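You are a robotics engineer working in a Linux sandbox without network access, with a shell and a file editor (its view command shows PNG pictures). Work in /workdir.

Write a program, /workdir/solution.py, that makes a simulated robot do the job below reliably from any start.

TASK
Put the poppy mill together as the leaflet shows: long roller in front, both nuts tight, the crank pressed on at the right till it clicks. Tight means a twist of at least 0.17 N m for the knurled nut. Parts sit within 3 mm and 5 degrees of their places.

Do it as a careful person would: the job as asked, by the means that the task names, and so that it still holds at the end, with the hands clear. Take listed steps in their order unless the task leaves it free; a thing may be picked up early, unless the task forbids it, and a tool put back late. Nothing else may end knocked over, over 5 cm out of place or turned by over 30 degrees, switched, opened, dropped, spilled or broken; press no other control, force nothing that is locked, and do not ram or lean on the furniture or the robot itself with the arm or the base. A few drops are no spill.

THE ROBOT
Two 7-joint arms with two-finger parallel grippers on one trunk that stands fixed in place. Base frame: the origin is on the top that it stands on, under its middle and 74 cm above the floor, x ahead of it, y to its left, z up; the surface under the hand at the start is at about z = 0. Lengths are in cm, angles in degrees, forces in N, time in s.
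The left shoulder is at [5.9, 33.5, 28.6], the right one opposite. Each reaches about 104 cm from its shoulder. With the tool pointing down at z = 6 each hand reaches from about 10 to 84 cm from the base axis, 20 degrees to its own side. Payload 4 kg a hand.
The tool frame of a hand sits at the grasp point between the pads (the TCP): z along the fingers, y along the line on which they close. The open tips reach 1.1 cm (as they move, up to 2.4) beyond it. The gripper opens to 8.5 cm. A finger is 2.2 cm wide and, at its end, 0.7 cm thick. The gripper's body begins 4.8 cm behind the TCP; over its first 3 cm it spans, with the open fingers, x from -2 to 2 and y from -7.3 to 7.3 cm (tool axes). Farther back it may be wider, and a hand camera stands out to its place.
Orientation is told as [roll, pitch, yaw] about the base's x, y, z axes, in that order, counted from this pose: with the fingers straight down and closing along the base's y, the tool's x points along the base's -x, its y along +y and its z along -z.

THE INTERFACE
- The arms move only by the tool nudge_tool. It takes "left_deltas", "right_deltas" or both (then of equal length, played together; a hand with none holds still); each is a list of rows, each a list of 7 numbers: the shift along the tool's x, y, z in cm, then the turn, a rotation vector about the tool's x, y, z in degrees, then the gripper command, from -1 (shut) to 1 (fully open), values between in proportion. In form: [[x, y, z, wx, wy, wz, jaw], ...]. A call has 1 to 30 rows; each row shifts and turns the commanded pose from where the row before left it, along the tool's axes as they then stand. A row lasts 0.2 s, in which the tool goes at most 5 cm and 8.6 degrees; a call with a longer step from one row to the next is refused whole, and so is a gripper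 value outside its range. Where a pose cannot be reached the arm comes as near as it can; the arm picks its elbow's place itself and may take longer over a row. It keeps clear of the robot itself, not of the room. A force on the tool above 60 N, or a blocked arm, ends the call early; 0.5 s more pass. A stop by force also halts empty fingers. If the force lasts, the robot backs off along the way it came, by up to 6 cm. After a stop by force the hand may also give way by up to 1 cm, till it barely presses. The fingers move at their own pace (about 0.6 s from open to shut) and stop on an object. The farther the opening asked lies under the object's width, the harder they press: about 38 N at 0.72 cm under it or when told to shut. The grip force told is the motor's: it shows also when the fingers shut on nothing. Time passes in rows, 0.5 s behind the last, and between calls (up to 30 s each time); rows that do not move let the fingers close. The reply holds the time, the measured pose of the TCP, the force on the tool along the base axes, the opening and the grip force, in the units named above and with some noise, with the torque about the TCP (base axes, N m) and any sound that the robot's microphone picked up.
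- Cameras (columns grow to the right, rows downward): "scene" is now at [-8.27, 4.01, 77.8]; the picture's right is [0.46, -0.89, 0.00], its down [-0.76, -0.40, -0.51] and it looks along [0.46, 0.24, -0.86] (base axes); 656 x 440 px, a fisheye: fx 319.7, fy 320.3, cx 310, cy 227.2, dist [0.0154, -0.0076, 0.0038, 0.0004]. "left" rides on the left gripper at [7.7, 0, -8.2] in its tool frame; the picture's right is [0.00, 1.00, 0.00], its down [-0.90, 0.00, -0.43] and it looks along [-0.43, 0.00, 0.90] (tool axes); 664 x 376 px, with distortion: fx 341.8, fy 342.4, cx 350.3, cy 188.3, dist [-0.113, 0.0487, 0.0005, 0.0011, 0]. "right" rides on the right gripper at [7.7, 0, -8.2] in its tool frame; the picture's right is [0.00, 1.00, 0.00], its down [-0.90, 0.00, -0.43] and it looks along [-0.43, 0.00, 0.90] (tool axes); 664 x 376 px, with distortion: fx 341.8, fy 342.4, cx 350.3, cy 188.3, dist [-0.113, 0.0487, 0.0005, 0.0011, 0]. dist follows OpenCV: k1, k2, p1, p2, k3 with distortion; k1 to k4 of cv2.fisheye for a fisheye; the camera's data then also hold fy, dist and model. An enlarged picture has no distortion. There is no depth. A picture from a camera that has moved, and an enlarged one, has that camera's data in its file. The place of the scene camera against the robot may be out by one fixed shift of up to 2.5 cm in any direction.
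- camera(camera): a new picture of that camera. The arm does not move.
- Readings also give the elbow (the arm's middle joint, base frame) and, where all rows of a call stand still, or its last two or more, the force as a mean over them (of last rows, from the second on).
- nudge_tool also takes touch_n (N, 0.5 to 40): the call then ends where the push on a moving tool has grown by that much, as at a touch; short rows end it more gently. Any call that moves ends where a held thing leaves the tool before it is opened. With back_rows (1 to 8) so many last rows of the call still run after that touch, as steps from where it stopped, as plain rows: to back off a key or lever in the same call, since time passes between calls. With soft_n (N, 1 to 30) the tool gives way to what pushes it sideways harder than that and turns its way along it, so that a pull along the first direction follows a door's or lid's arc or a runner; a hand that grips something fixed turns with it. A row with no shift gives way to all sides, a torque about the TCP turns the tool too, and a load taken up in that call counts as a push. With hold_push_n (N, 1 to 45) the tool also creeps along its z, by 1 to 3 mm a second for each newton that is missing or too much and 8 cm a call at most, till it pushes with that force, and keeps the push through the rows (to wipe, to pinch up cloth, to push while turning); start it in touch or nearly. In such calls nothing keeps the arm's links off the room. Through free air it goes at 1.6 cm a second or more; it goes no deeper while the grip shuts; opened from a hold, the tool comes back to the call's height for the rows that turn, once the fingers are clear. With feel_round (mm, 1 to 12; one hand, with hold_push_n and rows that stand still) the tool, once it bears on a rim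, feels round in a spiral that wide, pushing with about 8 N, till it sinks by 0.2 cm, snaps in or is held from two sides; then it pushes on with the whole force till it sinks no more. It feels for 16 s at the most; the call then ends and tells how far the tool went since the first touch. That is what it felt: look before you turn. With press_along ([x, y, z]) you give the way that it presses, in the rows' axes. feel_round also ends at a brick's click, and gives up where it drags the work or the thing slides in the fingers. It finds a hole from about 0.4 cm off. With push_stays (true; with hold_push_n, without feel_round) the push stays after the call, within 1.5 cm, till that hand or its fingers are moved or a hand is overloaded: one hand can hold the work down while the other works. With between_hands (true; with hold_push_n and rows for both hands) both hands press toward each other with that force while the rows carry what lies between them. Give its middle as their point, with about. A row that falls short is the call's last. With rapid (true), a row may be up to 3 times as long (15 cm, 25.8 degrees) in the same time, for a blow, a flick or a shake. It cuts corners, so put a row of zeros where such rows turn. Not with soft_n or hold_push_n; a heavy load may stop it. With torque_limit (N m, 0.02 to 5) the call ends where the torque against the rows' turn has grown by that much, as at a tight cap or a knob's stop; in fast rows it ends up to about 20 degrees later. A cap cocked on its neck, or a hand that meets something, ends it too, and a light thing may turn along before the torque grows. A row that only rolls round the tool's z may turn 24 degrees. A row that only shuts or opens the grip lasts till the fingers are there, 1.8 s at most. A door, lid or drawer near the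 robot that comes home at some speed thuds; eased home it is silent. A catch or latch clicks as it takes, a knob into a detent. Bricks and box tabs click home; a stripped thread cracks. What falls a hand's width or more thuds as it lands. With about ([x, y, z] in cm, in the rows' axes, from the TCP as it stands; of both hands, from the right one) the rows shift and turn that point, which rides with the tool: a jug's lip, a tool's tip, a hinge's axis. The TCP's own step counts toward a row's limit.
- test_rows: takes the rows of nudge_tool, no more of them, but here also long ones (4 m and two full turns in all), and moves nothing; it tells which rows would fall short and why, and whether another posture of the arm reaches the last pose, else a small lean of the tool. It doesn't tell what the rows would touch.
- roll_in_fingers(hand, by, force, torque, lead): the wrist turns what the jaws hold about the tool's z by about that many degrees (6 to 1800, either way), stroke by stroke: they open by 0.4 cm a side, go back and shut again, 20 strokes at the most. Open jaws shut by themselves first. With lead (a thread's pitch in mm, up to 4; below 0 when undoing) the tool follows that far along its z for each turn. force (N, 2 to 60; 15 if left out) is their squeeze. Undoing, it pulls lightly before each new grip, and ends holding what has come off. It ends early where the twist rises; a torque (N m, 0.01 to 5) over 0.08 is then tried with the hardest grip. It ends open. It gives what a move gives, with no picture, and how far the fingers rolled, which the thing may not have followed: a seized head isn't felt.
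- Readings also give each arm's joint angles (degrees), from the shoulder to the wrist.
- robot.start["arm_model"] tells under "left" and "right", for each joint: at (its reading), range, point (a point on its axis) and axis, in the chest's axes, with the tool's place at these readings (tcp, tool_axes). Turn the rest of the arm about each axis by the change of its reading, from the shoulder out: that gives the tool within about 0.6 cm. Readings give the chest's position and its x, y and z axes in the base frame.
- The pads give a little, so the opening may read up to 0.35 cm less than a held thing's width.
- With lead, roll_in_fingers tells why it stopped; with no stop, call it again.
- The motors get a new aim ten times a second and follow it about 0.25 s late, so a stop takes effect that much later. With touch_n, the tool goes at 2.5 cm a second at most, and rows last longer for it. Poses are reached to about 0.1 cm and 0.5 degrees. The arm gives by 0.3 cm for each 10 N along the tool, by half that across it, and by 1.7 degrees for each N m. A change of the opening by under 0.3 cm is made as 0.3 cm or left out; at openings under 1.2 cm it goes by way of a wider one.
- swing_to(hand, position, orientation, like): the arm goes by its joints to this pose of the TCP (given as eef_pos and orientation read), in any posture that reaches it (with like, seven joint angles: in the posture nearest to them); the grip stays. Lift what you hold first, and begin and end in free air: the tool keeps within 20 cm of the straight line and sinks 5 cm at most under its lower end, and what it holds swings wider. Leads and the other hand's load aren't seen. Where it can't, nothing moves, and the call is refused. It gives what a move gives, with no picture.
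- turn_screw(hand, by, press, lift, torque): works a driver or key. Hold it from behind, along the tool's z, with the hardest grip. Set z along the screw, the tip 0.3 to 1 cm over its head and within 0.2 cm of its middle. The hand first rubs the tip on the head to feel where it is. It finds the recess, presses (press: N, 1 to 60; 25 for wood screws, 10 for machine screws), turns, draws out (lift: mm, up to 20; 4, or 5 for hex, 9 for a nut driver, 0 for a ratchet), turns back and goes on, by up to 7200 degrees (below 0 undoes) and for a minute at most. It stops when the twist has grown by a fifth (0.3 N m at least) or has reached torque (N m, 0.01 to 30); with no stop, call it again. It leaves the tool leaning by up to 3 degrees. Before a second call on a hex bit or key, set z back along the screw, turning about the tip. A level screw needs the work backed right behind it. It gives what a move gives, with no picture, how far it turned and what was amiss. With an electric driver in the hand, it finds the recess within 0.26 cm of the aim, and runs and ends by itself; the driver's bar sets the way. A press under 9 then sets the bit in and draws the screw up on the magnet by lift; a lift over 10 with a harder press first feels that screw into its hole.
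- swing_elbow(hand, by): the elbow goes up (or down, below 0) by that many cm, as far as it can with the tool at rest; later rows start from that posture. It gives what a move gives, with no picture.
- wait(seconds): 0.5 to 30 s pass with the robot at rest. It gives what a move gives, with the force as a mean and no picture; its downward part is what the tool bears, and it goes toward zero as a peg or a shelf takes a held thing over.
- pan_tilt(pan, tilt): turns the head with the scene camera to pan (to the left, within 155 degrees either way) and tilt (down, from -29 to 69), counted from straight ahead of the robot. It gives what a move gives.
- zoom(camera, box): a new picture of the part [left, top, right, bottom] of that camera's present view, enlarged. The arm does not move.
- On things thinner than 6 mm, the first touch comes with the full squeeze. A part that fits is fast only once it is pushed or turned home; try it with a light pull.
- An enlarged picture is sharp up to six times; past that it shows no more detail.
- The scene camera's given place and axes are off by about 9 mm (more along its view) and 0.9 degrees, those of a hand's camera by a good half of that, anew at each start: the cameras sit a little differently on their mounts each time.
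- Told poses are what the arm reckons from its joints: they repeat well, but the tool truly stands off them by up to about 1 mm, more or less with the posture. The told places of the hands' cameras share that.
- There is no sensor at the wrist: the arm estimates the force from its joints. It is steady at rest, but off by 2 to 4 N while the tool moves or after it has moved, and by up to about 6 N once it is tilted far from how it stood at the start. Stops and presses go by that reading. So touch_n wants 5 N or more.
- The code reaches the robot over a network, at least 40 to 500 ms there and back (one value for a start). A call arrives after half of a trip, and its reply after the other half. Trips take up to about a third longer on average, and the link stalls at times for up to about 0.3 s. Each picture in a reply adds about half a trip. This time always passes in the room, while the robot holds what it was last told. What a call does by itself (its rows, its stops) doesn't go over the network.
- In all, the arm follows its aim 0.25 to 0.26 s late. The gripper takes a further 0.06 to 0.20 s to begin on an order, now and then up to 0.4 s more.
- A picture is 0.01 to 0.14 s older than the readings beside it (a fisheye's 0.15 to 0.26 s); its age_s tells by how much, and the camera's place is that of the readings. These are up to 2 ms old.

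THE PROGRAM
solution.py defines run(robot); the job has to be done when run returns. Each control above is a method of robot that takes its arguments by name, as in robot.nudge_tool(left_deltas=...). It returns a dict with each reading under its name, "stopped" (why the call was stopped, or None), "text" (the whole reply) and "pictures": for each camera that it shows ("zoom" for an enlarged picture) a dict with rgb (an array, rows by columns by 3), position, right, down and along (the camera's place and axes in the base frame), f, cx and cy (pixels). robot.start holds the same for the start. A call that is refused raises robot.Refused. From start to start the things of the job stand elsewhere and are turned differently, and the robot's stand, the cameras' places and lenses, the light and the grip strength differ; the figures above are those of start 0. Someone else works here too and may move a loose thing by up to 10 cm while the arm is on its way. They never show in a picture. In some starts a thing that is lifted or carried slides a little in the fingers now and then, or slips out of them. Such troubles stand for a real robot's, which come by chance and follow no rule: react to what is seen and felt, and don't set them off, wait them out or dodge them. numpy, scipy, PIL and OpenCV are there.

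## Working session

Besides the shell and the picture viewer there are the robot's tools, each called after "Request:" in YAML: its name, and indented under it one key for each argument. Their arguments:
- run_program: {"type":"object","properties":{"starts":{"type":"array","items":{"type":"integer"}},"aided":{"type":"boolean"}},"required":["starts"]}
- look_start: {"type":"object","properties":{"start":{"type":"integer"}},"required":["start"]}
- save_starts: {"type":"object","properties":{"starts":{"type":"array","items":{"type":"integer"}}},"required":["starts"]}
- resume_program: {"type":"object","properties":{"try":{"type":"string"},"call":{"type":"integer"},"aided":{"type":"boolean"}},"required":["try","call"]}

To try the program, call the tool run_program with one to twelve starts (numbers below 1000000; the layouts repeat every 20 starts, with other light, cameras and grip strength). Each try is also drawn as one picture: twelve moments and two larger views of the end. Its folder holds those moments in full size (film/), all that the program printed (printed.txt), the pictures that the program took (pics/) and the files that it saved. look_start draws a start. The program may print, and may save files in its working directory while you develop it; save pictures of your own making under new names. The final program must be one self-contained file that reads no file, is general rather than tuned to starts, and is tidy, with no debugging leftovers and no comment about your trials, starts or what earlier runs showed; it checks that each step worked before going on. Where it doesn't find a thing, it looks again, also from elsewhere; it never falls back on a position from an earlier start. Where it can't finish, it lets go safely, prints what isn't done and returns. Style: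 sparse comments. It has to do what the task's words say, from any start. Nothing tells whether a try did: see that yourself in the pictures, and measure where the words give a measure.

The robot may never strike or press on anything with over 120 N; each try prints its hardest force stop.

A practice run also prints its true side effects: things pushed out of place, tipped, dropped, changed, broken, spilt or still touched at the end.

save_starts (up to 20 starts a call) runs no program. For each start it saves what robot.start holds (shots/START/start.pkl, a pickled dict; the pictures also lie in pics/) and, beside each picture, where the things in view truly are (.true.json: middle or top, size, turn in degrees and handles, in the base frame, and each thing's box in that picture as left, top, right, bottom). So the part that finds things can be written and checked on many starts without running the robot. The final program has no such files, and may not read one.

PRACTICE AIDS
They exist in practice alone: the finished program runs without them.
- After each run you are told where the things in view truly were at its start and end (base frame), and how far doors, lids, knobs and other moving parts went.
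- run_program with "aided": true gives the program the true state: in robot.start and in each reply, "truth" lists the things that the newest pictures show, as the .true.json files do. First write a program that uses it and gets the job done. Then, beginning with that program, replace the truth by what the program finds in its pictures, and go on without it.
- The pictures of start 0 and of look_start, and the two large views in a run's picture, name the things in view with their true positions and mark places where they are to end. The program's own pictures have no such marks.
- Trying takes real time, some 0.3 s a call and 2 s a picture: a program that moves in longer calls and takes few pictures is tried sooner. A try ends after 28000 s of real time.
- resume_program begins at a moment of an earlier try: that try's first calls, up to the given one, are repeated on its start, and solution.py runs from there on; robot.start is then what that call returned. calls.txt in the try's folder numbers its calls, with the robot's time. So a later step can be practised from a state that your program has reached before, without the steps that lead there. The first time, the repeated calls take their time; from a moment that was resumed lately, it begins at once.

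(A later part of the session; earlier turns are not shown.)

```bash
cd /workdir; cat src/e_bench.py
```

```text
# ---------------------------------------------------------------- knowing where things are

GRID = np.stack(np.meshgrid(np.arange(-10, 100, 2.0), np.arange(-74, 75, 2.0), [0.0]), -1).reshape(-1, 3)
TABLE = (0, 0, 1, 0)
FIXTURES = ["body", "leaflet", "rest"]
PLAIN, SURE, HINT = 0.64, 0.48, 0.2
FINE = (0.3, 0.15, 0.07, 0.04)
KNOWN, ROUGHLY, TUMBLED = (0.07, 0.07, 0.04, 0.05, 0.05, 0.15), (1, 1, 1, 0.01, 0.01, 8), (1.5, 1.5, 1.5, 15, 15, 15)


def around(name, T, margin):
    shape = PARTS[name].shape
    return (apply(T, shape.verts)[:, None] + margin * np.r_[np.eye(3), -np.eye(3)]).reshape(-1, 3)


def middle_of(name, T):
    return apply(T, PARTS[name].shape.middle)


def stub_score(looks, T, rollers):
    """How well the views show the long end of an axle on a roller with this pose."""
    barrels = [(PARTS["short roller"].shape, P) for P in rollers]
    return sum(match(view, AXLE_STUB, T, hiders + barrels).score for view, hiders in looks)


class Bench:
    def __init__(self, robot):
        self.robot = robot
        self.arms = [Arm(robot, side) for side in ("left", "right")]
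        self.head = Camera("scene", [1.5] * 3 + [0.7] * 3)
        self.trunk = Shape(POST + [solid for arm in self.arms for solid in column(*arm.shoulder[:2])])
        self.places, self.hints, self.leads, self.fitted, self.walls = {}, {}, {}, [], []
        self.handled, self.trusted, self.lain = set(), set(), collections.defaultdict(list)
        self.random = np.random.default_rng(0)
        self.outline, self.bare, self.seen = np.array([[1, 0, -100.0]]), np.zeros(len(GRID), bool), np.zeros(len(GRID), bool)

    def things(self, *skip):
        return [(PARTS[n].shape, T) for n, T in self.places.items() if n not in skip] + [(self.trunk, np.eye(4))]

    def room(self, arm, *skip):
        others = [solid for other in self.arms if arm and other is not arm for solid in other.solids()]
        return Room(self.things(*skip) + others, [TABLE] + self.walls)

    def hiders(self, arm, *skip):
        held = [(PARTS[arm.held].shape, arm.T @ arm.hold)] if arm.held and arm.held not in skip else []
        between_pads = max(arm.opening - 0.25, 0) if arm.held else arm.opening
        return self.things(*skip) + held + [(hand_shape(round(between_pads, 1), 6), arm.T)]

    def inside(self, points):
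        """How far the points lie inside the table's edge."""
        return -np.max(points[:, :2] @ self.outline[:, :2].T + self.outline[:, 2], axis=1)

    def on_table(self, points):
        return self.inside(points) > 0.5

    # moving about

    def travel(self, arm, goal):
        legs = route(arm, goal, self.room(arm))
        if legs is None and arm.raise_elbow():
            legs = route(arm, goal, self.room(arm))
        if legs is None:
            arm.failed.append(goal)
            return False
        for leg in legs:
            arm.follow(leg)
        return True

    def park(self, arm):
        roll = np.clip(arm.posture(arm.T)[2], 70, 290)
        for bearing in (45, 32, 20, 5, -10):
            T = arm.pose_for([np.radians(arm.outward * bearing), 38, 72, *-Z, roll])
            if not arm.parked and self.inside(T[None, :3, 3])[0] > 8 and self.travel(arm, T):
                arm.straighten()
                arm.parked = True

    def reach(self, arm, goal):
        for other in self.arms:
            if other is not arm:
                self.park(other)
        return self.travel(arm, goal)

    def move(self, arm, goal):
        if not self.reach(arm, goal):
            raise Trouble(f"the {arm.side} arm finds no clear way")

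    def rise(self, arm):
        """Lifts a hand out of the head's sight and rolls it away from its stop."""
        tool = arm.T[:3, 2]
        roll = angle_about(tool, np.cross(arm.T[:3, 3] - WRIST * tool - arm.elbow, tool), arm.T[:3, 1])
        path = line(arm.T, arm.pose_for([arm.settings(arm.T)[0], 39, 78, *-Z, 70 if roll > 0 else 290]), 4)
        arm.asked = 8.5
        if arm.can_follow(path):
            arm.follow(path)
            arm.straighten()

    def look_at(self, point, distance, arms, roll=None, unlike=()):
        """Brings a hand's camera to where it sees the point; tells which arm, if any."""
        options, room = [], self.room(None)
        for arm, lean, yaw in itertools.product(arms, (0, 20, -20, 40, -40), range(0, 360, 15)):
            lens = rot_z(yaw) @ rot_y(lean) @ DOWN @ arm.mount
            lens[:3, 3] = point - distance * lens[:3, 2]
            T = lens @ inv(arm.mount)
            _, _, its_roll, play = arm.posture(T)
            turn = abs(its_roll - roll) / 30 if roll else abs(its_roll - arm.posture(arm.T)[2]) / 150 + self.random.random()
            if play > 5 and all(lens[:3, 2] @ view.T[:3, 2] < 0.8 for view in unlike):
                options.append((abs(lean) / 20 + turn + 10 / play + apart(arm.T, T)[0] / 50, arm, T, lens[:3, 3]))
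        tried = 0
        for _, arm, T, eye in sorted(options, key=lambda option: option[0]):
            near = point + 3 * unit(eye - point)
            blocked = any(shape.hides(apply(inv(P), eye), apply(inv(P), [near]))[0]
                          for shape, P in self.things() if np.linalg.norm(apply(P, shape.middle) - point) > 2)
            if not blocked and room.whole_gap(arm, T) > 2.5:
                if self.reach(arm, T):
                    return arm
                tried += 1
                if tried == 4:
                    break
        return None

    def look_round(self, point, times, *skip):
        looks = []
        for _ in range(times):
            arm = self.look_at(point, 28, self.arms, unlike=[view for view, _ in looks])
            if arm:
                looks.append((arm.picture(), self.hiders(arm, *skip)))
        return looks

    # finding things

    def head_view(self):
        raw = self.robot.camera(camera="scene")["pictures"]["scene"]
        height, width = raw["rgb"].shape[:2]
        zooms = []
        for down, right in itertools.product((-0.3, 0.13), (-0.5, 0.5, 0)):
            middle = np.array([raw["cx"], raw["cy"]]) + raw["f"] * np.array([right * (0.83 + 0.4 * down), down])
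            half = raw["f"] * (0.31 + 0.15 * down)
            corners = np.clip([*(middle - half), *(middle + half)], 0, [width, height] * 2)
            zooms.append(self.robot.zoom(camera="scene", box=[int(v) for v in corners])["pictures"]["zoom"])
        return View(mosaic(raw, zooms), self.head)

    def note_table(self, view, others):
        uv = view.project(GRID)
        green = lookup(cv2.erode(view.chance("table"), np.ones((7, 7))), uv[None])[0] > 150
        visible = view.sees(GRID + 0.5 * Z, others)
        self.bare[visible] = green[visible]
        self.seen |= visible
        if view.camera is self.head and (green & visible).sum() > 50:
            self.outline = ConvexHull(GRID[green & visible, :2]).equations

    def note_wall(self):
        """The wall stands at the table's edge behind the mill."""
        corners = cv2.boxPoints(cv2.minAreaRect(GRID[self.inside(GRID) > -0.1, :2].astype(np.float32)))
        middles = (corners + np.roll(corners, 1, axis=0)) / 2
        normals = unit(middles - corners.mean(0))
        k = np.argmax(normals @ self.places["body"][:2, 0])
        self.walls = [(*-normals[k], 0, normals[k] @ middles[k])]

    def spot(self, view, name, others, spread=ON_TABLE):
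        """Looks all over the head's picture for a thing that lies as it usually does."""
        kind = PARTS[name]
        score, T = find(view, kind, kind.lies[:kind.usual], self.on_table, others, spread)
        if score > (HINT if name == "leaflet" else SURE if name in FIXTURES or "roller" in name else PLAIN):
            self.places[name] = T
        elif score > HINT:
            self.hints[name] = middle_of(name, T)
        return name in self.places

    def survey(self):
        self.places = {}
        for camera in [self.head] + [arm.camera for arm in self.arms]:
            camera.fix.T = np.eye(4)
        for arm in self.arms:
            self.rise(arm)
        for pan, tilt in ((0, 62), (35, 55), (-35, 55), (0, 45)):
            self.robot.pan_tilt(pan=pan, tilt=tilt)
            view, arms = self.head_view(), [solid for arm in self.arms for solid in arm.solids()]
            self.note_table(view, arms)
            if self.spot(view, "body", self.things() + arms, ROUGHLY):
                break
        else:
            raise Trouble("the mill's body is nowhere to be seen")
        self.spot(view, "leaflet", self.things() + arms, ROUGHLY)
        self.note_wall()
        self.align_head(view, arms, self.calibrate_hands())
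        self.hunt()
        if "long roller" in self.places and "short roller" in self.places:
            self.tell_rollers_apart()
        return True

    def calibrate_hands(self):
        """Finds the hands' cameras on their mounts from the body and the pads; tells where the body truly is."""
        shape, body = PARTS["body"].shape, None
        for arm in self.arms:
            terms, pad_terms = [], []
            rolls = (60, 120, 200, 280) if arm.posture(arm.T)[2] < 180 else (300, 240, 160, 80)
            for roll in rolls:
                known = self.places["body"] if body is None else body.T
                if not self.look_at(apply(known, (0, 0, 9)), 27, [arm], roll):
                    continue
                view, hiders = arm.picture(), self.hiders(arm, *self.places)
                if not terms:
                    score, T = find(view, PARTS["body"], [np.eye(4)], lambda p: np.linalg.norm(p - known[:3, 3], axis=1) < 8,
                                    hiders, (1, 1, 1, 1, 1, 8))
                    if score < 0.4:
                        continue
                    guess = Guess(at(*T[:2, 3]) @ rot_z(turn_of(T)[2]), (1, 1, 0.05, 0.01, 0.01, 8))
                    guess.T = T
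                pads, sleeves = pad_shapes(arm.opening)
                terms.append((view, shape, guess, False, hiders))
                pad_terms.append((view, pads, Guess(np.eye(4), np.ones(6)), True, [(sleeves, view.tool)]))
                adjust(terms, [guess, arm.camera.fix], (0.5, 0.25, 0.12))
            if len(terms) < 3:
                raise Trouble(f"the {arm.side} hand's camera doesn't get to see the mill")
            adjust(terms + pad_terms, [guess, arm.camera.fix], (0.1, 0.06, 0.04))
            if min(match(view, shape, guess.T, hiders).score for view, _, _, _, hiders in terms) < 0.45:
                raise Trouble(f"the {arm.side} hand's views of the mill don't agree")
            body = guess
        return at(*body.T[:2, 3]) @ rot_z(turn_of(body.T)[2])

    def align_head(self, view, arms, body):
        """Corrects the head's camera by the body's true place, finds the parts, and corrects it further by them."""
        change = body @ inv(self.places["body"])
        self.head.fix.T = inv(view.told) @ change @ view.T
        self.places = {name: change @ T for name, T in self.places.items()}
        self.note_table(view, arms)
        for name in list(PARTS)[2:]:
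            self.spot(view, name, self.things() + arms, ROUGHLY)
        guesses = {name: Guess(T, ON_TABLE) for name, T in self.places.items()}
        for name, guess in guesses.items():
            guess.prior[2, 3] -= min((guess.T[2, 3] - lie[2, 3] for lie in PARTS[name].lies[:PARTS[name].usual]
                                      if np.allclose(lie[2, :3], guess.T[2, :3], atol=0.1)), key=abs)
        terms = [(view, PARTS[n].shape, guess, False, self.things(n) + arms) for n, guess in guesses.items()]
        adjust(terms, [term[2] for term in terms[1:]] + [self.head.fix], (0.5, 0.3, 0.2, 0.12))
        self.places = {name: guess.T for name, guess in guesses.items()}
        self.seen[:], self.bare[:] = False, False
        self.note_table(view, self.things() + arms)
        self.note_wall()

    def tell_rollers_apart(self):
        """Finds which of the rollers' four ends has the long axle."""
        names = ["long roller", "short roller"]
        poses = [self.places[name] for name in names]
        looks = self.look_round((poses[0] + poses[1])[:3, 3] / 2, 2, *names)
        poses = [settle(looks, PARTS["short roller"].shape, T, ON_TABLE)[3] for T in poses]
        ends = [(k, T @ flip) for k, T in enumerate(poses) for flip in PARTS["short roller"].alike[:2]]
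        k, T = max(ends, key=lambda end: stub_score(looks, end[1], poses))
        self.places.update({"long roller": T, "short roller": poses[1 - k]})

    def unseen_views(self):
        """Takes the hands' cameras to where the head's can't see, the likeliest places first."""
        open_to_view = (~self.seen | ~self.bare) & (self.inside(GRID) > 2) & (GRID[:, 0] > 4)
        for shape, T in self.things():
            open_to_view &= cKDTree(apply(T, shape.cloud[shape.cloud[:, 2] < 27])[:, :2]).query(GRID[:, :2])[0] > 1.5
        worth = open_to_view * np.exp(-np.linalg.norm(GRID - self.places["body"][:3, 3], axis=1) / 25)
        groups = cKDTree(GRID).query_ball_point(GRID, 7)
        for _ in range(16):
            if not worth.any():
                return
            best = np.argmax([worth[group].sum() * (worth[k] > 0) for k, group in enumerate(groups)])
            worth[np.linalg.norm(GRID - GRID[best], axis=1) < 3] = 0
            arm = self.look_at(GRID[best] + Z, 30, self.arms)
            if not arm:
                worth[groups[best]] *= 0.2
                continue
            view = arm.picture()
            worth[view.sees(GRID + Z, self.hiders(arm))] *= 0.05
            self.note_table(view, self.hiders(arm))
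            yield arm, view

    def missing(self):
        return [name for name in PARTS if name not in self.places and name not in FIXTURES]

    def lose(self, name, *poses):
        """Forgets a part's place, and keeps the poses near which it may be."""
        known = [self.places.pop(name)] if name in self.places else []
        self.leads[name] = [*poses, *known]

    def lies_of(self, name):
        kind = PARTS[name]
        return kind.lies if name in self.handled or "roller" in name else kind.lies[:kind.usual]

    def is_known(self, name, T):
        """Whether a like part is known to be in this very place."""
        return any(min(apart(T, P)[0], np.linalg.norm(middle_of(name, T) - middle_of(other, P))) < 1.5
                   for other, P in self.places.items() if PARTS[other].colour == PARTS[name].colour)

    def candidates(self, looks, name, point, fallen):
        """Poses in which the part may lie near the point, fitted to all the views."""
        def reach(p):
            return (np.linalg.norm(p[:, :2] - point[:2], axis=1) < 18) & self.on_table(p)

        def fitted(poses, *leeway):
            fits = (settle(looks, kind.shape, T, *leeway) for T in poses)
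            return [fit for fit in fits if not self.is_known(name, fit[3])]

        kind = PARTS[name]
        if not fallen:
            starts = [T for (view, hiders), lie in itertools.product(looks, self.lies_of(name))
                      for T in search(view, kind, [lie], reach, hiders, 3)]
            return fitted(starts + self.leads.get(name, []), ON_TABLE)
        things, starts = Room(self.things(), []).tree, list(self.leads.get(name, []))
        for (view, hiders), height in itertools.product(looks, (0.5 * kind.shape.radius, 5, 9.5, 14, 21)):
            def area(p):
                return reach(p) & (things.query(p + height * Z)[0] < kind.shape.radius + 2)

            found = search(view, kind, [shifted(T, height * Z) for T in kind.slants], area, hiders[-1:], 6, 20)
            starts += [settle([(view, hiders[-1:])], kind.shape, T, TUMBLED, 1.5)[3] for T in found]
        fits = sorted(fitted(starts, TUMBLED, 2.5), key=lambda fit: -fit[0])
        return fits + fitted([fit[3] @ S for fit in fits[:4] for S in (np.eye(4), rot_z(180))], TUMBLED)

    def seek(self, name, point, fallen=False):
        """Looks at a place from several sides for a part, and again if it turns up at the pictures' edge."""
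        for _ in range(2):
            looks = self.look_round(point, 3 if name in self.handled else 2)
            fits = self.candidates(looks, name, point, False) if looks else []
            if fallen and looks and not any(score > PLAIN and share > 0.5 for _, score, share, _ in fits):
                fits += self.candidates(looks, name, point, True)
            _, score, share, T = max(fits, key=lambda fit: fit[0], default=(0, 0, 0, None))
            if score < 0.4:
                return False
            before, point = point, middle_of(name, T)
            if np.linalg.norm(point - before) < 4 or share > 0.8 and score > 0.62:
                break
        if score > SURE and share > 0.25:
            if name == "long roller":
                T = max((T, T @ rot_z(180)), key=lambda P: stub_score(looks, P, [P]))
            self.places[name] = T
            self.trusted.add(name)
        return name in self.places

    def hunt(self):
        """Follows up the hints for the parts that have no place, then searches what is hidden from the head."""
        for name in self.missing():
            if name in self.hints:
                self.seek(name, self.hints.pop(name))
            if name not in self.places and self.leads.get(name):
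                point = middle_of(name, self.leads[name][0])
                below = Room(self.things(), []).points
                below = below[(np.linalg.norm(below[:, :2] - point[:2], axis=1) < 2) & (below[:, 2] < point[2]), 2]
                self.seek(name, np.r_[point[:2], np.max(below, initial=0) + 1], name in self.handled)
        views = self.unseen_views()
        while self.missing() and (look := next(views, None)):
            hiders = self.hiders(look[0])
            for name in self.missing():
                score, T = find(look[1], PARTS[name], self.lies_of(name), self.on_table, hiders)
                if score > 0.35:
                    self.seek(name, middle_of(name, T), name in self.handled)

    def find_again(self):
        for arm in self.arms:
            self.park(arm)
        view, arms = self.head_view(), [solid for arm in self.arms for solid in arm.solids()]
        for name, T in list(self.places.items()):
            score, share, _ = match(view, PARTS[name].shape, T, self.things(name) + arms)
            if name not in self.fitted + ["body", "leaflet"] and share > 0.6 and score < 0.3:
                self.lose(name)
        if "rest" not in self.places and not self.spot(view, "rest", self.things() + arms) and "rest" in self.leads:
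            self.places["rest"] = self.leads["rest"][0]
        for name in self.missing():
            score, T = find(view, PARTS[name], self.lies_of(name), self.on_table, self.things() + arms)
            if score > 0.35:
                self.hints[name] = middle_of(name, T)
        self.seen[:] = False
        self.note_table(view, self.things() + arms)
        self.hunt()

    def inspect(self, arm, name):
        """Makes sure of a part's place from close by."""
        T, shape, hiders = self.places[name], PARTS[name].shape, self.hiders(arm, name)
        view = arm.picture(around(name, T, 1.5))
        guess = Guess(T, (1, 1, 0.05, 0.3, 0.3, 8))
        adjust([(view, shape, guess, False, hiders)], [guess], (0.5,) + FINE)
        score, share, _ = match(view, shape, guess.T, hiders)
        as_known = name in self.trusted and apart(T, guess.T)[0] < 0.4
        if score < (0.36 if as_known else 0.52) or share < 0.2:
            self.lose(name)
            raise Trouble(f"the {name} isn't where it was")
        self.places[name] = guess.T
```

```bash
cd /workdir; cat src/g_job.py src/h_run.py; cat dev/mk.sh; cat dev/env.py; cat dev/sim2.py
```

```text
# ---------------------------------------------------------------- the leaflet's steps

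def scuttle_ways():
    return [Way(lift / 8 + (15 - start) / 2, [at(x, 0, FLOOR + z) for x, z in (
        (-start, lift), (-2, lift), (-2, 0.25), (SCUTTLE_X, 0.25), (SCUTTLE_X, 0))])
        for lift in (0.8, 2.2, 3.7) for start in (15, 13.5)]


def crank_pose(swing, y=CRANK_SEAT):
    return at(-SLOT_X, -y, AXLE_Z) @ rot_y(90 + swing) @ rot_x(90)


def crank_ways():
    return [Way(abs(swing) / 60, [crank_pose(swing, AXLE_END + 1.2), crank_pose(swing)]) for swing in range(-90, 91, 15)]


def lowering(title, names, place, height, short_by=(0,), anchor="body"):
    return Step(title, names, anchor, place, lowered(place, height, short_by))


Step = collections.namedtuple("Step", "title names anchor place ways")
SIDES = (("left", STUD_Y), ("right", -STUD_Y))
STEPS = [
    Step("scuttle", ["scuttle"], "body", at(SCUTTLE_X, 0, FLOOR), scuttle_ways()),
    lowering("long roller", ["long roller"], at(-SLOT_X, 0, AXLE_Z), 5.2),
    lowering("short roller", ["short roller"], at(SLOT_X, 0, AXLE_Z), 5.2, (0, 0.3, 0.6, 1, 1.5, 2, 2.6)),
    *[lowering(f"{side} keeper", ["keeper 1", "keeper 2"], at(0, y, KEEPER_Z), 3) for side, y in SIDES],
    *[Step(f"{side} nut", ["nut 1", "nut 2"], "body", at(0, y, NUT_Z), lowered(at(0, y, STUD_TOP - 0.1), 1.2))
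      for side, y in SIDES],
    Step("crank", ["crank"], "body", crank_pose(0), crank_ways()),
    lowering("hopper", ["hopper"], at(z=LEDGE_Z), 4.5),
    lowering("cover", ["cover"], at(z=HOPPER_TOP - COVER_LIP), 4, anchor="hopper"),
]


def misplacement(name, T, place):
    """By how many cm and degrees a part is off its place; a round one may have any turn about its axis."""
    off = inv(place) @ T
    if "roller" in name or "nut" in name or name == "crank":
        k = 1 if "roller" in name else 2
        along = abs(off[k, k]) if name == "short roller" else off[k, k]
        return np.linalg.norm(off[:3, 3]), np.degrees(np.arccos(np.clip(along, -1, 1)))
    return np.linalg.norm(off[:3, 3]), min(apart(S, off)[1] for S in PARTS[name].alike)


def in_place(name, T, place):
    distance, angle = misplacement(name, T, place)
    return distance < 0.27 and angle < 4.5


class Job(Handler):
    clicked = False

    def persist(self, title, action, tries):
        """Tries an action, each time with the hands free, till it tells that it has worked."""
        for _ in range(tries):
            try:
                self.free_hands()
                if action():
                    return
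            except (Trouble, self.robot.Refused) as trouble:
                print(f"{title}: {trouble}")
        raise Trouble(f"no success with the {title}")

    def fit(self, step):
        self.persist(step.title, lambda: self.attempt(step), 20)

    def stand_clear(self):
        for arm in self.arms:
            self.park(arm)
        return True

    def finish(self):
        """Leaves the hands empty and clear of the work; as a last resort, sets a part down right where it is."""
        try:
            self.persist("last moves", self.stand_clear, 4)
        except Trouble:
            for arm in self.arms:
                with contextlib.suppress(Trouble, self.robot.Refused):
                    if arm.held:
                        arm.feel(shifted(arm.T, -arm.T[2, 3] * Z), 6)
                        self.let_go(arm)

    def attempt(self, step):
        """Fits a part, or else does what has to come first; tells whether it is in place."""
        if self.missing():
            self.find_again()
        anchor = self.places[step.anchor]
        names = sorted((name for name in step.names if name in self.places and name not in self.fitted),
                       key=lambda name: apart(self.places[name], anchor @ step.place)[0])
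        if not names:
            raise Trouble("the part is nowhere to be seen")
        name, found = names[0], inv(anchor) @ self.places[names[0]]
        distance, angle = misplacement(name, found, step.place)
        if "nut" in name and distance < 0.9 and angle < 6:
            plan = self.choose(name, lowered(self.places[name], 0), True)
            if plan is None or not self.take(plan, lift=False):
                return False
            found = self.tighten(plan.arm, name, step.place)
        elif not in_place(name, found, step.place) or name == "crank" and not self.clicked:
            ways, upright = [Way(way.cost, [anchor @ T for T in way.poses]) for way in step.ways], "nut" in name
            plan = next(filter(None, (self.choose(name, ways, upright) for name in names)), None)
            if plan is None:
                self.make_way(name, ways, upright)
                return False
            if not self.take(plan):
                return False
            name = plan.name
            found = self.put_in(step, name, plan.arm, [inv(anchor) @ T for T in plan.poses])
        if not in_place(name, found, step.place) and (arm := self.look_at(middle_of(name, self.places[name]), 27, self.arms)):
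            found = self.check(arm, name, step.anchor, [self.places[name]])
        if not in_place(name, found, step.place):
            raise Trouble("the {} sits {:.1f} cm and {:.0f} degrees off its place".format(name, *misplacement(name, found, step.place)))
        if name == "crank" and not self.clicked:
            raise Trouble("the crank hasn't clicked")
        self.fitted.append(name)
        return True

    def aim(self, step, arm, poses):
        """Brings the held part to the start of its way in; tells the tool's poses along that way."""
        anchor = self.places[step.anchor]
        self.move(arm, anchor @ poses[0] @ inv(arm.hold))
        view = self.sight(arm, [(anchor @ poses[1])[:3, 3] + 2.5 * np.r_[np.eye(3), -np.eye(3)]])
        seen, room = self.locate(arm, view, step.anchor), self.room(None)
        tools = [seen @ T @ inv(arm.hold) for T in poses]
        gap = min(room.hand_gap(anchor @ inv(seen) @ T, arm.opening) for T in through(tools))
        if gap < 0.02 or not arm.can_follow(through(tools)):
            arm.failed.append(tools[0])
            raise Trouble(f"the {arm.held} has slid in the fingers and has to be taken anew")
        arm.go(tools[0])
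        return tools

    def put_in(self, step, name, arm, poses):
        """Takes the held part along its way in and lets go; tells where it then is against the anchor."""
        if name == "cover":
            # Its play and the hopper's would add up, so it is centred on the body once its lip is in.
            centre = (inv(self.places["hopper"]) @ self.places["body"] @ at(z=LEDGE_Z))[:3, 3] * [1, 1, 0]
            poses = [poses[0], shifted(poses[-1], 0.2 * Z), shifted(poses[-1], centre)]
        insert = self.start_nut if "nut" in name else self.press_on if name == "crank" else self.slide_in
        for aside in (0, 0, 0.12, -0.12, 0.25, -0.25) if insert == self.slide_in else (0, 0, 0):
            tools = self.aim(step, arm, [at(y=aside) @ T for T in poses])
            arm.way_out, self.leads[name] = tools[:1], [self.places[step.anchor] @ poses[-1]]
            if insert(arm, tools):
                break
            self.back_out(arm)
        else:
            arm.failed.append(tools[0])
            raise Trouble(f"the {name} doesn't go home")
        if "nut" in name:
            return self.tighten(arm, name, step.place)
        self.let_go(arm)
        if name == "crank":
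            self.robot.wait(seconds=4)
            if not self.clicked:
                self.check_crank(arm)
                self.push_home(arm)
            return self.check_crank(arm)
        lands = shifted(poses[-1], Z * (step.place[2, 3] - poses[-1][2, 3]))
        return self.check(arm, name, step.anchor, [self.places[step.anchor] @ lands])

    def slide_in(self, arm, tools):
        for T in tools[1:-1]:
            if arm.feel(T) > 0.3:
                return False
            arm.way_out.append(T)
        return arm.feel(shifted(tools[-1], -0.1 * Z)) < 0.3

    def start_nut(self, arm, tools):
        """Sets the nut on the stud's end; tells whether it sits there squarely."""
        if np.linalg.norm(arm.hold[:2, 3]) > 0.4 or tilt_of(arm.hold) > 4.5:
            raise Trouble("the nut sits askew in the fingers")
        aimed, short = tools[-1] @ arm.hold, arm.feel(shifted(tools[-1], -0.6 * Z), 6, 0.1)
        self.sight(arm)
        off, angle = misplacement("nut", arm.T @ arm.hold, shifted(aimed, (short - 0.6) * Z))
        return 0.3 < short < 0.9 and off < 0.17 and angle < 3

    def tighten(self, arm, name, place):
        """Runs the nut down, looking after every two turns how far it has come."""
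        self.places[name], arm.held = arm.T @ arm.hold, None
        arm.way_out = [shifted(arm.T, 4 * Z)]
        arm.roll(240, TIGHT)
        torque, stops = TIGHT, 0
        for _ in range(9):
            found = self.check(arm, name, "body", [self.places[name]])
            left = found[2, 3] - NUT_Z
            if stops == 2 or not in_place(name, shifted(found, -left * Z), place):
                break
            grasp = apply(self.places[name], (0, 0, 0.35 + tip_reach(2.45)))
            arm.go(at(*grasp) @ rot_z(turn_of(arm.T @ inv(DOWN))[2]) @ DOWN)
            if arm.roll(120 if stops else np.clip(360 * left / PITCH, 360, 720), torque):
                stops += 1
            elif left < 0.05:
                torque = max(0.2, torque - 0.03)
        self.withdraw(arm)
        if stops < 2:
            raise Trouble("the nut doesn't come tight")
        return found

    def press_on(self, arm, tools):
        way = unit(tools[-1][:3, 3] - tools[0][:3, 3])
        if arm.feel(shifted(tools[-1], 0.3 * way), 8, 0.1) > 1.1:
            return False
        self.clicked = arm.press(way, (14, 19, 24))
        arm.hold = inv(arm.T) @ tools[-1] @ arm.hold
        return True

    def check_crank(self, arm):
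        outs = (0,) if self.clicked else (0.3, 0.8, 1.3)
        poses = [crank_pose(swing, CRANK_SEAT + out) for swing in range(-90, 91, 10) for out in outs]
        return self.check(arm, "crank", "body", [self.places["body"] @ T for T in poses])

    def push_home(self, arm):
        """Pushes on the crank's hub with the shut fingers."""
        body, T = self.places["body"], arm.T.copy()
        way = body[:3, 1]
        x, _, z = way @ T[:3, :3]
        T[:3, 3] = apply(body @ crank_pose(0), (0, 0, 2.19)) - T[:3, :3] @ [1.1 * x, 0, tip_reach(SHUT) - 0.8 * (1 - z)]
        arm.set_jaws(SHUT)
        self.move(arm, shifted(T, -2.6 * way))
        arm.way_out = [arm.T]
        if 0.2 < arm.feel(shifted(T, 0.6 * way), 8, 0.1) < 2.3:
            self.clicked = arm.press(way, (20, 26, 32, 38, 44))
        self.back_out(arm)
        self.withdraw(arm)


def run(robot):
    job = Job(robot)
    try:
        job.persist("survey", job.survey, 3)
        for step in STEPS:
            job.fit(step)
    except Exception as error:
        print(f"Stopped: {error!r}")
    job.finish()
    left = [step.title for step in STEPS[len(job.fitted):]]
    print(f"Not fitted: {', '.join(left)}." if left else "The poppy mill is put together.")
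#!/bin/bash
# usage: mk.sh UPTO [RESUME] [extra file]
cd /workdir
(cat src/*.py dev/hooks.py; echo "UPTO, RESUME = ${1:-None}, '${2}'"; cat dev/main.py $3) > solution.py
python3 -c "import ast;ast.parse(open('solution.py').read())"
import sys,glob,pickle,json,time
sys.path.insert(0,'/workdir/dev')
from mont import mont
for _f in sorted(glob.glob('/workdir/src/[a-z]_*.py')): exec(compile(open(_f).read(),_f,'exec'))
np.set_printoptions(precision=2,suppress=True,linewidth=200)
def draw(view,objs,im=None,col=(255,255,0),step=.1):
    if im is None: im=np.ascontiguousarray(view.rgb[:,:,::-1]).copy()
    for k,(sh,T) in enumerate(objs):
        P,_=view.edge_spots(sh,T,objs[:k]+objs[k+1:],step)
        for u in view.project(apply(T,P)): im[int(round(u[1])),int(round(u[0]))]=col
    return im
def yaw(T): return np.degrees(np.arctan2(T[1,0],T[0,0]))
def views(run):
    out=[]
    for d in pickle.load(open(f'/workdir/runs/{run}/views.pkl','rb')):
        cam=Camera(d['side'],[.5]*6); cam.fix.T=d['fix']; cam.table=d['table']+np.float32(np.log(200))*(d['table'][0]<7); T=d['told']
        v=View(dict(rgb=cv2.imdecode(d['rgb'],1),f=d['f'],cx=d['centre'][0],cy=d['centre'][1],position=T[:3,3],right=T[:3,0],down=T[:3,1],along=T[:3,2]),cam,d['tool'])
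        v.d=d; out.append(v)
    return {v.d['n']:v for v in out}
def six(T): return np.r_[T[:3,3],turn_of(T)]
def big(view,objs,box=None,k=3,step=.05,hiders=()):
    im=cv2.resize(np.ascontiguousarray(view.rgb[:,:,::-1]),None,fx=k,fy=k,interpolation=cv2.INTER_CUBIC)
    for sh,T in objs:
        P,_=view.edge_spots(sh,T,list(hiders),step)
        for u in (view.project(apply(T,P))+.5)*k-.5: im[int(round(u[1])),int(round(u[0]))]=(255,255,0)
    im=im[::-1,::-1]
    if box: im=im[box[1]*k:box[3]*k,box[0]*k:box[2]*k]
    return np.ascontiguousarray(im)
class Fake:
    Refused=RuntimeError
    def __init__(s,start): s.start=start
    def test_rows(s,**k): return {}
def load(run,n):
    d,arms,head=pickle.load(open(f'/workdir/runs/{run}/state{n}.pkl','rb'))
    job=Job(Fake(pickle.load(open(f'/workdir/runs/{run}/start.pkl','rb')))); job.__dict__.update(d)
    job.head.fix.T,job.head.table=head['T'],head['table']
    for a,s in zip(job.arms,arms):
        c=s.pop('camera'); a.__dict__.update(s); a.camera.fix.T,a.camera.table=c['T'],c['table']
    return job
def ways_of(job,step): return [Way(w.cost,[job.places[step.anchor]@T for T in w.poses]) for w in step.ways]
exec(open('/workdir/dev/sim.py').read())
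import signal
# one part dropped in a random lie at a random spot
class TO(Exception): pass
def alarm(*a): raise TO
signal.signal(signal.SIGALRM,alarm)
def case(seed):
    rng=np.random.default_rng(seed); k=int(rng.integers(1,20)); i=int(rng.integers(10))
    job=layout(k)
    for step in STEPS[:i]:
        name=[n for n in step.names if n not in job.fitted][0]
        job.places[name]=job.places[step.anchor]@(step.place); job.fitted.append(name)
    step=STEPS[i]; names=[n for n in step.names if n not in job.fitted]; name=names[0]; kind=PARTS[name]
    for n in names[1:]: job.fitted.append(n); job.places[n]=job.places['body']@STEPS[i+1].place
    a,b=middle_of(name,job.places[name]),job.places['body'][:3,3]
    room=Room(job.things(name),job.walls); LI=[L for L in kind.on_table if not any(L is t for t in kind.tipped)]; li=int(rng.integers(len(LI)))
    while True:
        p=(a+(b-a)*rng.random()+rng.normal(0,7,3))*[1,1,0]
        T=at(*p)@rot_z(rng.uniform(0,360))@LI[li]
        if job.inside(p[None])[0]>4 and room.gap(apply(T,kind.shape.cloud))>.4 and np.linalg.norm(p-b)>8: break
    job.places[name]=T; job.handled.add(name)
    return job,step,name,k,li,p
if __name__=='__main__' and sys.argv[0].endswith('sim2.py'):
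  for seed in (range(int(sys.argv[1]),int(sys.argv[2])) if len(sys.argv)==3 else map(int,sys.argv[1].split(','))):
    job,step,name,k,li,p=case(seed); EV.clear(); t=time.time(); ok=False; signal.alarm(150)
    try:
        for _ in range(7):
            try:
                job.free_hands()
                if ok:=job.attempt(step): break
            except Trouble as e:
                print('!',e)
                if 'neither' in str(e): break
    except TO: print('TIMEOUT')
    signal.alarm(0)
    builtins.print(seed,'OK ' if ok else 'BAD','L',k,name,'lie',li,p[:2].round(),f'{time.time()-t:.0f}s',' | '.join(EV),flush=True)
```

```bash
cd /workdir; cat src/d_arm.py; cat dev/sim.py; ls dev; ls runs | tail -30
```

```text
# ---------------------------------------------------------------- the arms

DOWN = rot_y(180)
SHUT = 0.0


class Trouble(Exception):
    """A step didn't go as it should."""


def dot(a, b):
    return np.sum(a * b, -1)


def angle_about(axis, a, b):
    return np.degrees(np.arctan2(dot(np.cross(a, b), axis), dot(a, b)))


def tilt_of(T):
    return np.degrees(np.arccos(np.clip(-T[..., 2, 2], -1, 1)))


def pointing(start, end):
    return pose(start, Rotation.align_vectors(end - start, Z)[0].as_rotvec(degrees=True))


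def line(A, B, step=2.0, turn=6.0):
    """Poses on the straight way from A to B, without A."""
    distance, angle = apart(A, B)
    n = int(max(distance / step, angle / turn)) + 1
    shift, spin = (B[:3, 3] - A[:3, 3]) / n, turn_of(inv(A) @ B) / n
    return [shifted(A @ pose(turn=spin * k), shift * k) for k in range(1, n + 1)]


class Arm:
    def __init__(self, robot, side):
        self.robot, self.side = robot, side
        joints = robot.start["arm_model"][side]["point"]
        self.shoulder = np.array([joints[0][0], joints[0][1], joints[1][2]]) + robot.start["chest position"]
        self.outward = np.sign(self.shoulder[1])
        self.read(robot.start)
        self.asked, self.held, self.hold, self.way_out = self.opening, None, None, []
        self.parked, self.slipped, self.failed = False, False, []
        self.camera = Camera(side, [0.5] * 3 + [0.5] * 3)
        self.lens = robot.start["pictures"][side]
        self.mount = inv(self.T) @ told_pose(self.lens)

    def read(self, reply):
        value = {key: np.array(reply[f"{self.side}_{key}"], float)
                 for key in ("eef_pos", "orientation", "opening", "elbow", "joint angles")}
        self.T = at(*value["eef_pos"])
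        self.T[:3, :3] = Rotation.from_euler("xyz", value["orientation"], degrees=True).as_matrix() @ DOWN[:3, :3]
        self.opening, self.elbow, self.joints = float(value["opening"]), value["elbow"], value["joint angles"]
        return reply

    def links(self, wrist, tool):
        """With the elbow up: its place, the wrist's axis, and how far the joints are from their limits."""
        span = wrist - self.shoulder
        reach, out = np.linalg.norm(span, axis=-1), unit(span)
        across = unit(np.cross(Z, out))
        foot = ((UPPER_ARM ** 2 - FOREARM ** 2 + reach ** 2) / (2 * reach))[..., None]
        elbow = self.shoulder + out * foot + np.cross(out, across) * np.sqrt(np.maximum(UPPER_ARM ** 2 - foot ** 2, 0))
        fore = unit(wrist - elbow)
        hinge = unit(np.cross(fore, tool))
        bend = np.degrees(np.arccos(np.clip(dot(fore, tool), -1, 1)))
        lean = np.degrees(np.arcsin(np.clip(dot(elbow - self.shoulder, np.cross(across, Z)) / UPPER_ARM, -1, 1)))
        play = [3 * (reach - 25.5), 4 * (72.5 - reach), 3 * (lean - 5), 114 - bend, bend - 8, 150 - np.abs(angle_about(fore, across, hinge))]
        return elbow, hinge, np.min(play, axis=0)

    def posture(self, T):
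        """Elbow, wrist, the hand's roll and the play left to the joints' limits, for one pose or many."""
        tool = T[..., :3, 2]
        wrist = T[..., :3, 3] - WRIST * tool
        elbow, hinge, play = self.links(wrist, tool)
        roll = angle_about(tool, hinge, T[..., :3, 1]) % 360
        return elbow, wrist, roll, np.minimum(play, 160 - np.abs(roll - 180))

    def settings(self, T):
        """The wrist's bearing, distance and height from the shoulder, the tool's direction, the hand's roll."""
        _, wrist, roll, _ = self.posture(T)
        x, y, _ = wrist - self.shoulder
        return np.r_[np.arctan2(y, x), np.hypot(x, y), wrist[2], T[:3, 2], roll]

    def pose_for(self, settings):
        s = np.asarray(settings, float)
        wrist = np.stack([self.shoulder[0] + s[..., 1] * np.cos(s[..., 0]),
                          self.shoulder[1] + s[..., 1] * np.sin(s[..., 0]), s[..., 2]], -1)
        tool, roll = unit(s[..., 3:6]), np.radians(s[..., 6:])
        hinge = self.links(wrist, tool)[1]
        y = hinge * np.cos(roll) + np.cross(tool, hinge) * np.sin(roll)
        T = np.zeros(s.shape[:-1] + (4, 4))
        T[..., :3, :] = np.stack([np.cross(y, tool), y, tool, wrist + WRIST * tool], -1)
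        T[..., 3, 3] = 1
        return T

    def sweep(self, A, B, step=3.5, turn=7.5):
        """Poses from A to B round the shoulder, so that the last joint keeps off its stop."""
        a, b = self.settings(A), self.settings(B)
        fine = self.pose_for(np.linspace(a, b, 100))
        moved = np.linalg.norm(np.diff(fine[:, :3, 3], axis=0), axis=1)
        turned = np.degrees(np.arccos(np.clip((np.sum(fine[:-1, :3, :3] * fine[1:, :3, :3], (1, 2)) - 1) / 2, -1, 1)))
        effort = np.r_[0, np.cumsum(np.maximum(moved / step, turned / turn) + 1e-9)]
        marks = np.linspace(0, effort[-1], int(effort[-1]) + 2)[1:]
        return list(self.pose_for(a + np.interp(marks, effort, np.linspace(0, 1, 100))[:, None] * (b - a)))

    def solids(self):
        wrist = self.T[:3, 3] - WRIST * self.T[:3, 2]
        return [(UPPER_ARM_SHAPE, pointing(self.shoulder, self.elbow)), (FOREARM_SHAPE, pointing(self.elbow, wrist)),
                (hand_shape(round(self.opening, 1)), self.T)]

    def rows(self, path):
        jaw = float(np.clip(self.asked / 4.26 - 1, -1, 1))
        steps = [inv(A) @ B for A, B in zip([self.T] + path, path)]
        return [[*map(float, D[:3, 3]), *map(float, turn_of(D)), jaw] for D in steps]

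    def can_follow(self, path):
        keep = np.unique(np.linspace(-1, len(path) - 1, 30).astype(int)[1:].clip(0))
        try:
            reply = self.robot.test_rows(**{f"{self.side}_deltas": self.rows([path[k] for k in keep])})
        except self.robot.Refused:
            return False
        return not any("fall short" in key for key in reply)

    def nudge(self, path, **options):
        self.parked = False
        reply = self.read(self.robot.nudge_tool(**{f"{self.side}_deltas": self.rows(path)}, **options))
        if self.held and ("left the tool" in (reply["stopped"] or "") or self.opening < 0.03):
            self.slipped = True
            raise Trouble(f"the {self.held} slipped out of the fingers")
        return reply

    def follow(self, path):
        for part in np.array_split(np.arange(len(path)), len(path) // 30 + 1):
            goal, reply = path[part[-1]], self.nudge([path[k] for k in part])
            if not reply["stopped"] and 0.7 < apart(self.T, goal)[0] < 3:
                reply = self.nudge(line(self.T, goal))
            distance, angle = apart(self.T, goal)
            if reply["stopped"] or distance > 1 or angle > 4:
                raise Trouble(f"the {self.side} arm was held up: {reply['stopped'] or 'out of reach'}")

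    def straighten(self):
        """With the hand high up and pointing down, brings the arm to the posture that the plans reckon with."""
        bearing, *_, roll = self.settings(self.T)
        like = np.array([-self.outward * np.degrees(bearing), 10, 0, 72, 0, 98, self.outward * (roll - 180)])
        if np.abs(like - self.joints).max() > 35:
            orientation = Rotation.from_matrix((self.T @ inv(DOWN))[:3, :3]).as_euler("xyz", degrees=True)
            self.read(self.robot.swing_to(hand=self.side, position=self.T[:3, 3].tolist(),
                                          orientation=orientation.tolist(), like=like.tolist()))

    def unwind(self):
        """Turns the last joint back from its stop."""
        back = self.outward * (np.clip(self.joints[6], -70, 70) - self.joints[6])
        if abs(back) > 20:
            self.follow([self.T @ rot_z(turn) for turn in np.linspace(0, back, int(abs(back) / 20) + 2)[1:]])

    def raise_elbow(self):
        """Brings the elbow back up if it has strayed; tells whether it had."""
        strayed = np.linalg.norm(self.elbow - self.posture(self.T)[0]) > 9
        if strayed:
            with contextlib.suppress(self.robot.Refused):
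                self.read(self.robot.swing_elbow(hand=self.side, by=20.0))
        return strayed

    def go(self, T, step=2.0):
        self.follow(line(self.T, T, step))

    def feel(self, T, force=8.0, step=0.4):
        """Goes toward T till it touches something; tells how far short of T it stopped."""
        distance = apart(self.T, T)[0]
        way = unit(T[:3, 3] - self.T[:3, 3])
        self.nudge(line(self.T, T, max(step, distance / 29)), touch_n=force)
        return float(way @ (T[:3, 3] - self.T[:3, 3]))

    def press(self, way, forces):
        """Presses ever harder till something clicks, then eases off; tells whether it did."""
        def push(force, rows):
            return self.nudge([self.T] * rows, hold_push_n=force, press_along=(way @ self.T[:3, :3]).tolist())

        clicked = any(sound in ("snap", "click") for force in forces for sound in re.findall(r"\w+", push(force, 12).get("heard", "")))
        push(6, 8)
        return clicked

    def roll(self, by, torque):
        """Screws on what is between the fingers; tells whether the twist reached the torque."""
        reply = self.read(self.robot.roll_in_fingers(hand=self.side, by=float(by), torque=torque, lead=10 * PITCH))
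        self.asked = self.opening
        self.unwind()
        return "torque asked" in (reply["stopped"] or "")

    def set_jaws(self, opening):
        self.asked = opening
        self.nudge([self.T])

    def picture(self, points=None):
        """An enlarged picture that takes in the points, or else all that the hand's camera sees."""
        lens = self.lens
        size = np.array(lens["rgb"].shape[1::-1])
        low, high = np.zeros(2), size
        if points is not None:
            q = apply(inv(self.T @ self.mount @ self.camera.fix.T), points)
            rays = np.c_[np.clip(q[:, :2] / np.maximum(q[:, 2:], 1), -1.2, 1.2), np.ones(len(q))]
            matrix = np.array([[lens["f"], 0, lens["cx"]], [0, lens["fy"], lens["cy"]], [0, 0, 1]])
            uv = cv2.projectPoints(rays, np.zeros(3), np.zeros(3), matrix, np.array(lens["dist"], float))[0][:, 0]
            uv = np.clip(uv, 0, size)
            half = size * np.clip(np.max(np.ptp(uv, axis=0) / size), 0.25, 1) / 2
            middle = np.clip((uv.min(0) + uv.max(0)) / 2, half, size - half)
            low, high = middle - half, middle + half
        shot = self.robot.zoom(camera=self.side, box=[int(round(v)) for v in (*low, *high)])["pictures"]["zoom"]
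        self.T = told_pose(shot) @ inv(self.mount)
        return View(shot, self.camera, self.T)


# ---------------------------------------------------------------- keeping clear

FAR = 3.0


def box_gap(points, boxes):
    q = np.c_[points[:, 0], np.abs(points[:, 1]), points[:, 2]]
    low, high = boxes[:, ::2], boxes[:, 1::2]
    q = q[np.all((q > low.min(0) - FAR) & (q < high.max(0) + FAR), axis=1)][:, None].astype(np.float32)
    if not len(q):
        return FAR
    out = np.maximum(np.maximum(low.astype(np.float32) - q, q - high.astype(np.float32)), 0)
    return min(FAR, float(np.sqrt(np.min(np.einsum("ijk,ijk->ij", out, out)))))


class Room:
    """Things, and planes such as the table and the wall, that an arm has to keep clear of."""

    def __init__(self, things, planes):
        self.points = np.vstack([apply(T, shape.cloud) for shape, T in things] + [[0, 0, -99]])
        self.tree, self.planes = cKDTree(self.points), np.array(planes, float).reshape(-1, 4)

    def plane_gap(self, points):
        return np.min(points @ self.planes[:, :3].T + self.planes[:, 3], initial=99)

    def gap(self, points, radius=0.0):
        points = np.reshape(points, (-1, 3))
        near = self.tree.query(points, distance_upper_bound=FAR + radius)[0].min()
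        return min(FAR, near - radius, self.plane_gap(points) - radius)

    def hand_gap(self, T, opening):
        corners = apply(T, hand_shape(round(opening, 1)).corners)
        return min(self.plane_gap(corners), box_gap(apply(inv(T), self.points), hand_boxes(opening)))

    def arm_gap(self, arm, T):
        elbow, wrist, _, _ = arm.posture(T)
        joints = np.vstack([np.linspace(elbow, wrist, 7), wrist + 6 * T[:3, 2]])
        return self.gap(joints, 6.0)

    def whole_gap(self, arm, T):
        gaps = [self.hand_gap(T, max(arm.opening, arm.asked)), self.arm_gap(arm, T)]
        if arm.held:
            gaps.append(self.gap(apply(T @ arm.hold, PARTS[arm.held].shape.cloud[::3])))
        return min(gaps)


def detours(arm, A, B):
    """Ways from A to B as lists of legs, the plain ones first."""
    yield [arm.sweep(A, B)]
    ends = []
    for back, height in itertools.product((0, 8), range(12, 50, 6)):
        a, b = (shifted(T, Z * max(0, height - T[2, 3])) for T in (A @ at(z=-back), B @ at(z=-back)))
        ends.append((a, b))
        yield [line(A, a, 3), arm.sweep(a, b), line(b, B, 3)]
    random = np.random.default_rng(1)
    for _ in range(300):
        a, b = (ends[random.integers(len(ends))][k] if random.random() < 0.7 else T for k, T in enumerate((A, B)))
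        mean = (arm.settings(a) + arm.settings(b)) / 2
        via = arm.pose_for([mean[0] + random.normal(0, 0.4), random.uniform(32, 58), random.uniform(42, 72),
                            *random.normal(-Z, 0.2), np.clip(mean[6] + random.normal(0, 40), 40, 320)])
        yield [line(A, a, 3), arm.sweep(a, via), arm.sweep(via, b), line(b, B, 3)]


def routes(arm, goal, room):
    ends = [(T, 0.6 * room.whole_gap(arm, T) - 0.05, min(0, arm.posture(T)[3] - 1)) for T in (arm.T, goal)]
    for legs in detours(arm, arm.T, goal):
        legs = [leg for leg, A in zip(legs, [arm.T] + [leg[-1] for leg in legs]) if max(apart(A, leg[-1])) > 0.01]
        path = sum(legs, [])
        if path and arm.posture(np.array(path))[3].min() < min(play for _, _, play in ends):
            continue
        needs = [min([2.2] + [gap + 0.15 * np.linalg.norm(T[:2, 3] - E[:2, 3]) + 0.02 * abs(T[2, 3] - E[2, 3])
                              for E, gap, _ in ends]) for T in path]
        order = sorted(range(len(path)), key=lambda k: k * 0.618 % 1)
        if all(room.whole_gap(arm, path[k]) >= needs[k] for k in order):
            yield legs


def route(arm, goal, room):
    options = itertools.islice(routes(arm, goal, room), 8)
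    return next((legs for legs in options if not legs or arm.can_follow(sum(legs, []))), None)
exec(open('/workdir/dev/env.py').read())
import os,builtins
STATES={0:('018_start0',141),1:('020_start1',54),2:('020_start2',47),3:('020_start3',47),4:('020_start4',46),5:('020_start5',49)}
for run in glob.glob('/workdir/runs/02[45]_*'):
    STATES[int(run.split('start')[-1])]=(os.path.basename(run),max(int(f.split('state')[-1][:-4]) for f in glob.glob(run+'/state*.pkl')))
EV=[]
def print(*a): EV.append(' '.join(map(str,a)))
def nudge(self,path,**o):
    self.parked=False; self.T=path[-1]; self.elbow=self.posture(self.T)[0]
    if not self.held: self.opening=self.asked if self.asked>0 else getattr(self,'_w',0)
    return {'stopped':None,'heard':'click'}
Arm.nudge=nudge
def feel(self,T,force=8.,step=.4):
    self.nudge([T]); return .6 if (force,step)==(6,.1) else 0.
Arm.feel=feel
Arm.straighten=lambda s:None
Arm.can_follow=lambda s,path: s.posture(np.array(path))[3].min()>min(-3,s.posture(s.T)[3]-2)
Fake.wait=lambda s,**k:None
class Sim(Job):
    drop=None
    def inspect(s,arm,name): pass
    def take(s,plan,lift=True):
        name=plan.name; plan.arm._w=plan.width; r=Job.take(s,plan,lift)
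        if not r: print('untaken',name,plan.arm.side)
        elif s.drop and s.drop(s,name,plan.arm): plan.arm.slipped=True; raise Trouble('drop')
        return r
    def sight(s,arm,also=()): pass
    def locate(s,arm,view,anchor): return s.places[anchor]
    def check(s,arm,name,anchor,poses):
        s.places[name]=poses[len(poses)//2]; return inv(s.places[anchor])@s.places[name]
    def tighten(s,arm,name,place):
        s.places[name]=s.places['body']@place; arm.held=None; arm.opening=arm.asked=3.3; s.withdraw(arm); return place
    def find_again(s):
        for arm in s.arms: s.park(arm)
        for n in s.missing():
            T=s.places[n]=s.truth.get(n,s.leads[n][-1])
            if n=='cover' and T[2,2]>0: s.places[n]=at(*T[:2,3])@rot_z(yaw(T))
    def make_way(s,name,*a):
        t=time.time(); Job.make_way(s,name,*a); print(f'{time.time()-t:.0f}s')
    def lay_down(s,plan):
        name=plan.name; print('lay',name[:3],np.round(plan.poses[-1][:2,3]),[k for k,L in enumerate(PARTS[name].on_table) if np.allclose(L[2],plan.way.poses[-1][2])]); Job.lay_down(s,plan)
def layout(k):
    job=load(*STATES[k]); job.__class__=Sim; job.truth={}
    if not hasattr(job,'random'): job.random=np.random.default_rng(0)
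    job.trunk=Shape(POST+[s for arm in job.arms for s in column(*arm.shoulder[:2])])
    for arm in job.arms: arm.failed=[]
    if k==6: job.places['keeper 2']=pose((48.3,-6.2,0),(0,0,84))
    if k==17: job.places['keeper 2']=pose((31.8,25.3,0),(0,0,9))
    return job
def play(job,first=0,last=None):
    try:
        for step in STEPS[len(job.fitted):last]: job.fit(step)
        return True
    except Trouble as e: print('FAILED',e); return False
if __name__=='__main__' and sys.argv[0].endswith('sim.py'):
  for k in map(int,sys.argv[1:]):
    job=layout(k); t=time.time(); EV.clear(); ok=play(job)
    builtins.print(k,ok,f'{time.time()-t:.0f}s',' | '.join(EV),flush=True)
b1.py
b2.py
b3.py
c1.py
c2.py
col0.py
dims.py
e1.py
e2.py
e3.py
e4.py
e5.py
e6.py
e7.py
env.py
fit1.pkl
fit2.pkl
fit_lin0.0.pkl
fit_log0.0.pkl
fit_raw-0.5.pkl
fit_raw0.0.pkl
fit_raw0.5.pkl
g1.py
g2.py
g3.py
g4.py
g5.py
hooks.py
joints.py
k1.py
k2.py
lib0.py
main.py
mk.sh
mont.py
n1.py
n2.py
p1.py
p2.py
p3.py
r1.py
r2.py
r3.py
r4.py
s1.py
s2.py
s3.py
sh.py
sim.py
sim2.py
sub.py
t1.py
x1.py
x2.py
x3.py
x4.py
031_start205
032_start214
032_start215
032_start216
032_start217
032_start218
032_start219
032_start230
033_start300
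033_start301
033_start302
033_start303
033_start304
033_start305
033_start306
034_start307
034_start308
034_start309
034_start310
034_start311
034_start312
034_start313
035_start307
036_start314
036_start315
036_start316
036_start317
036_start318
036_start319
036_start407
```

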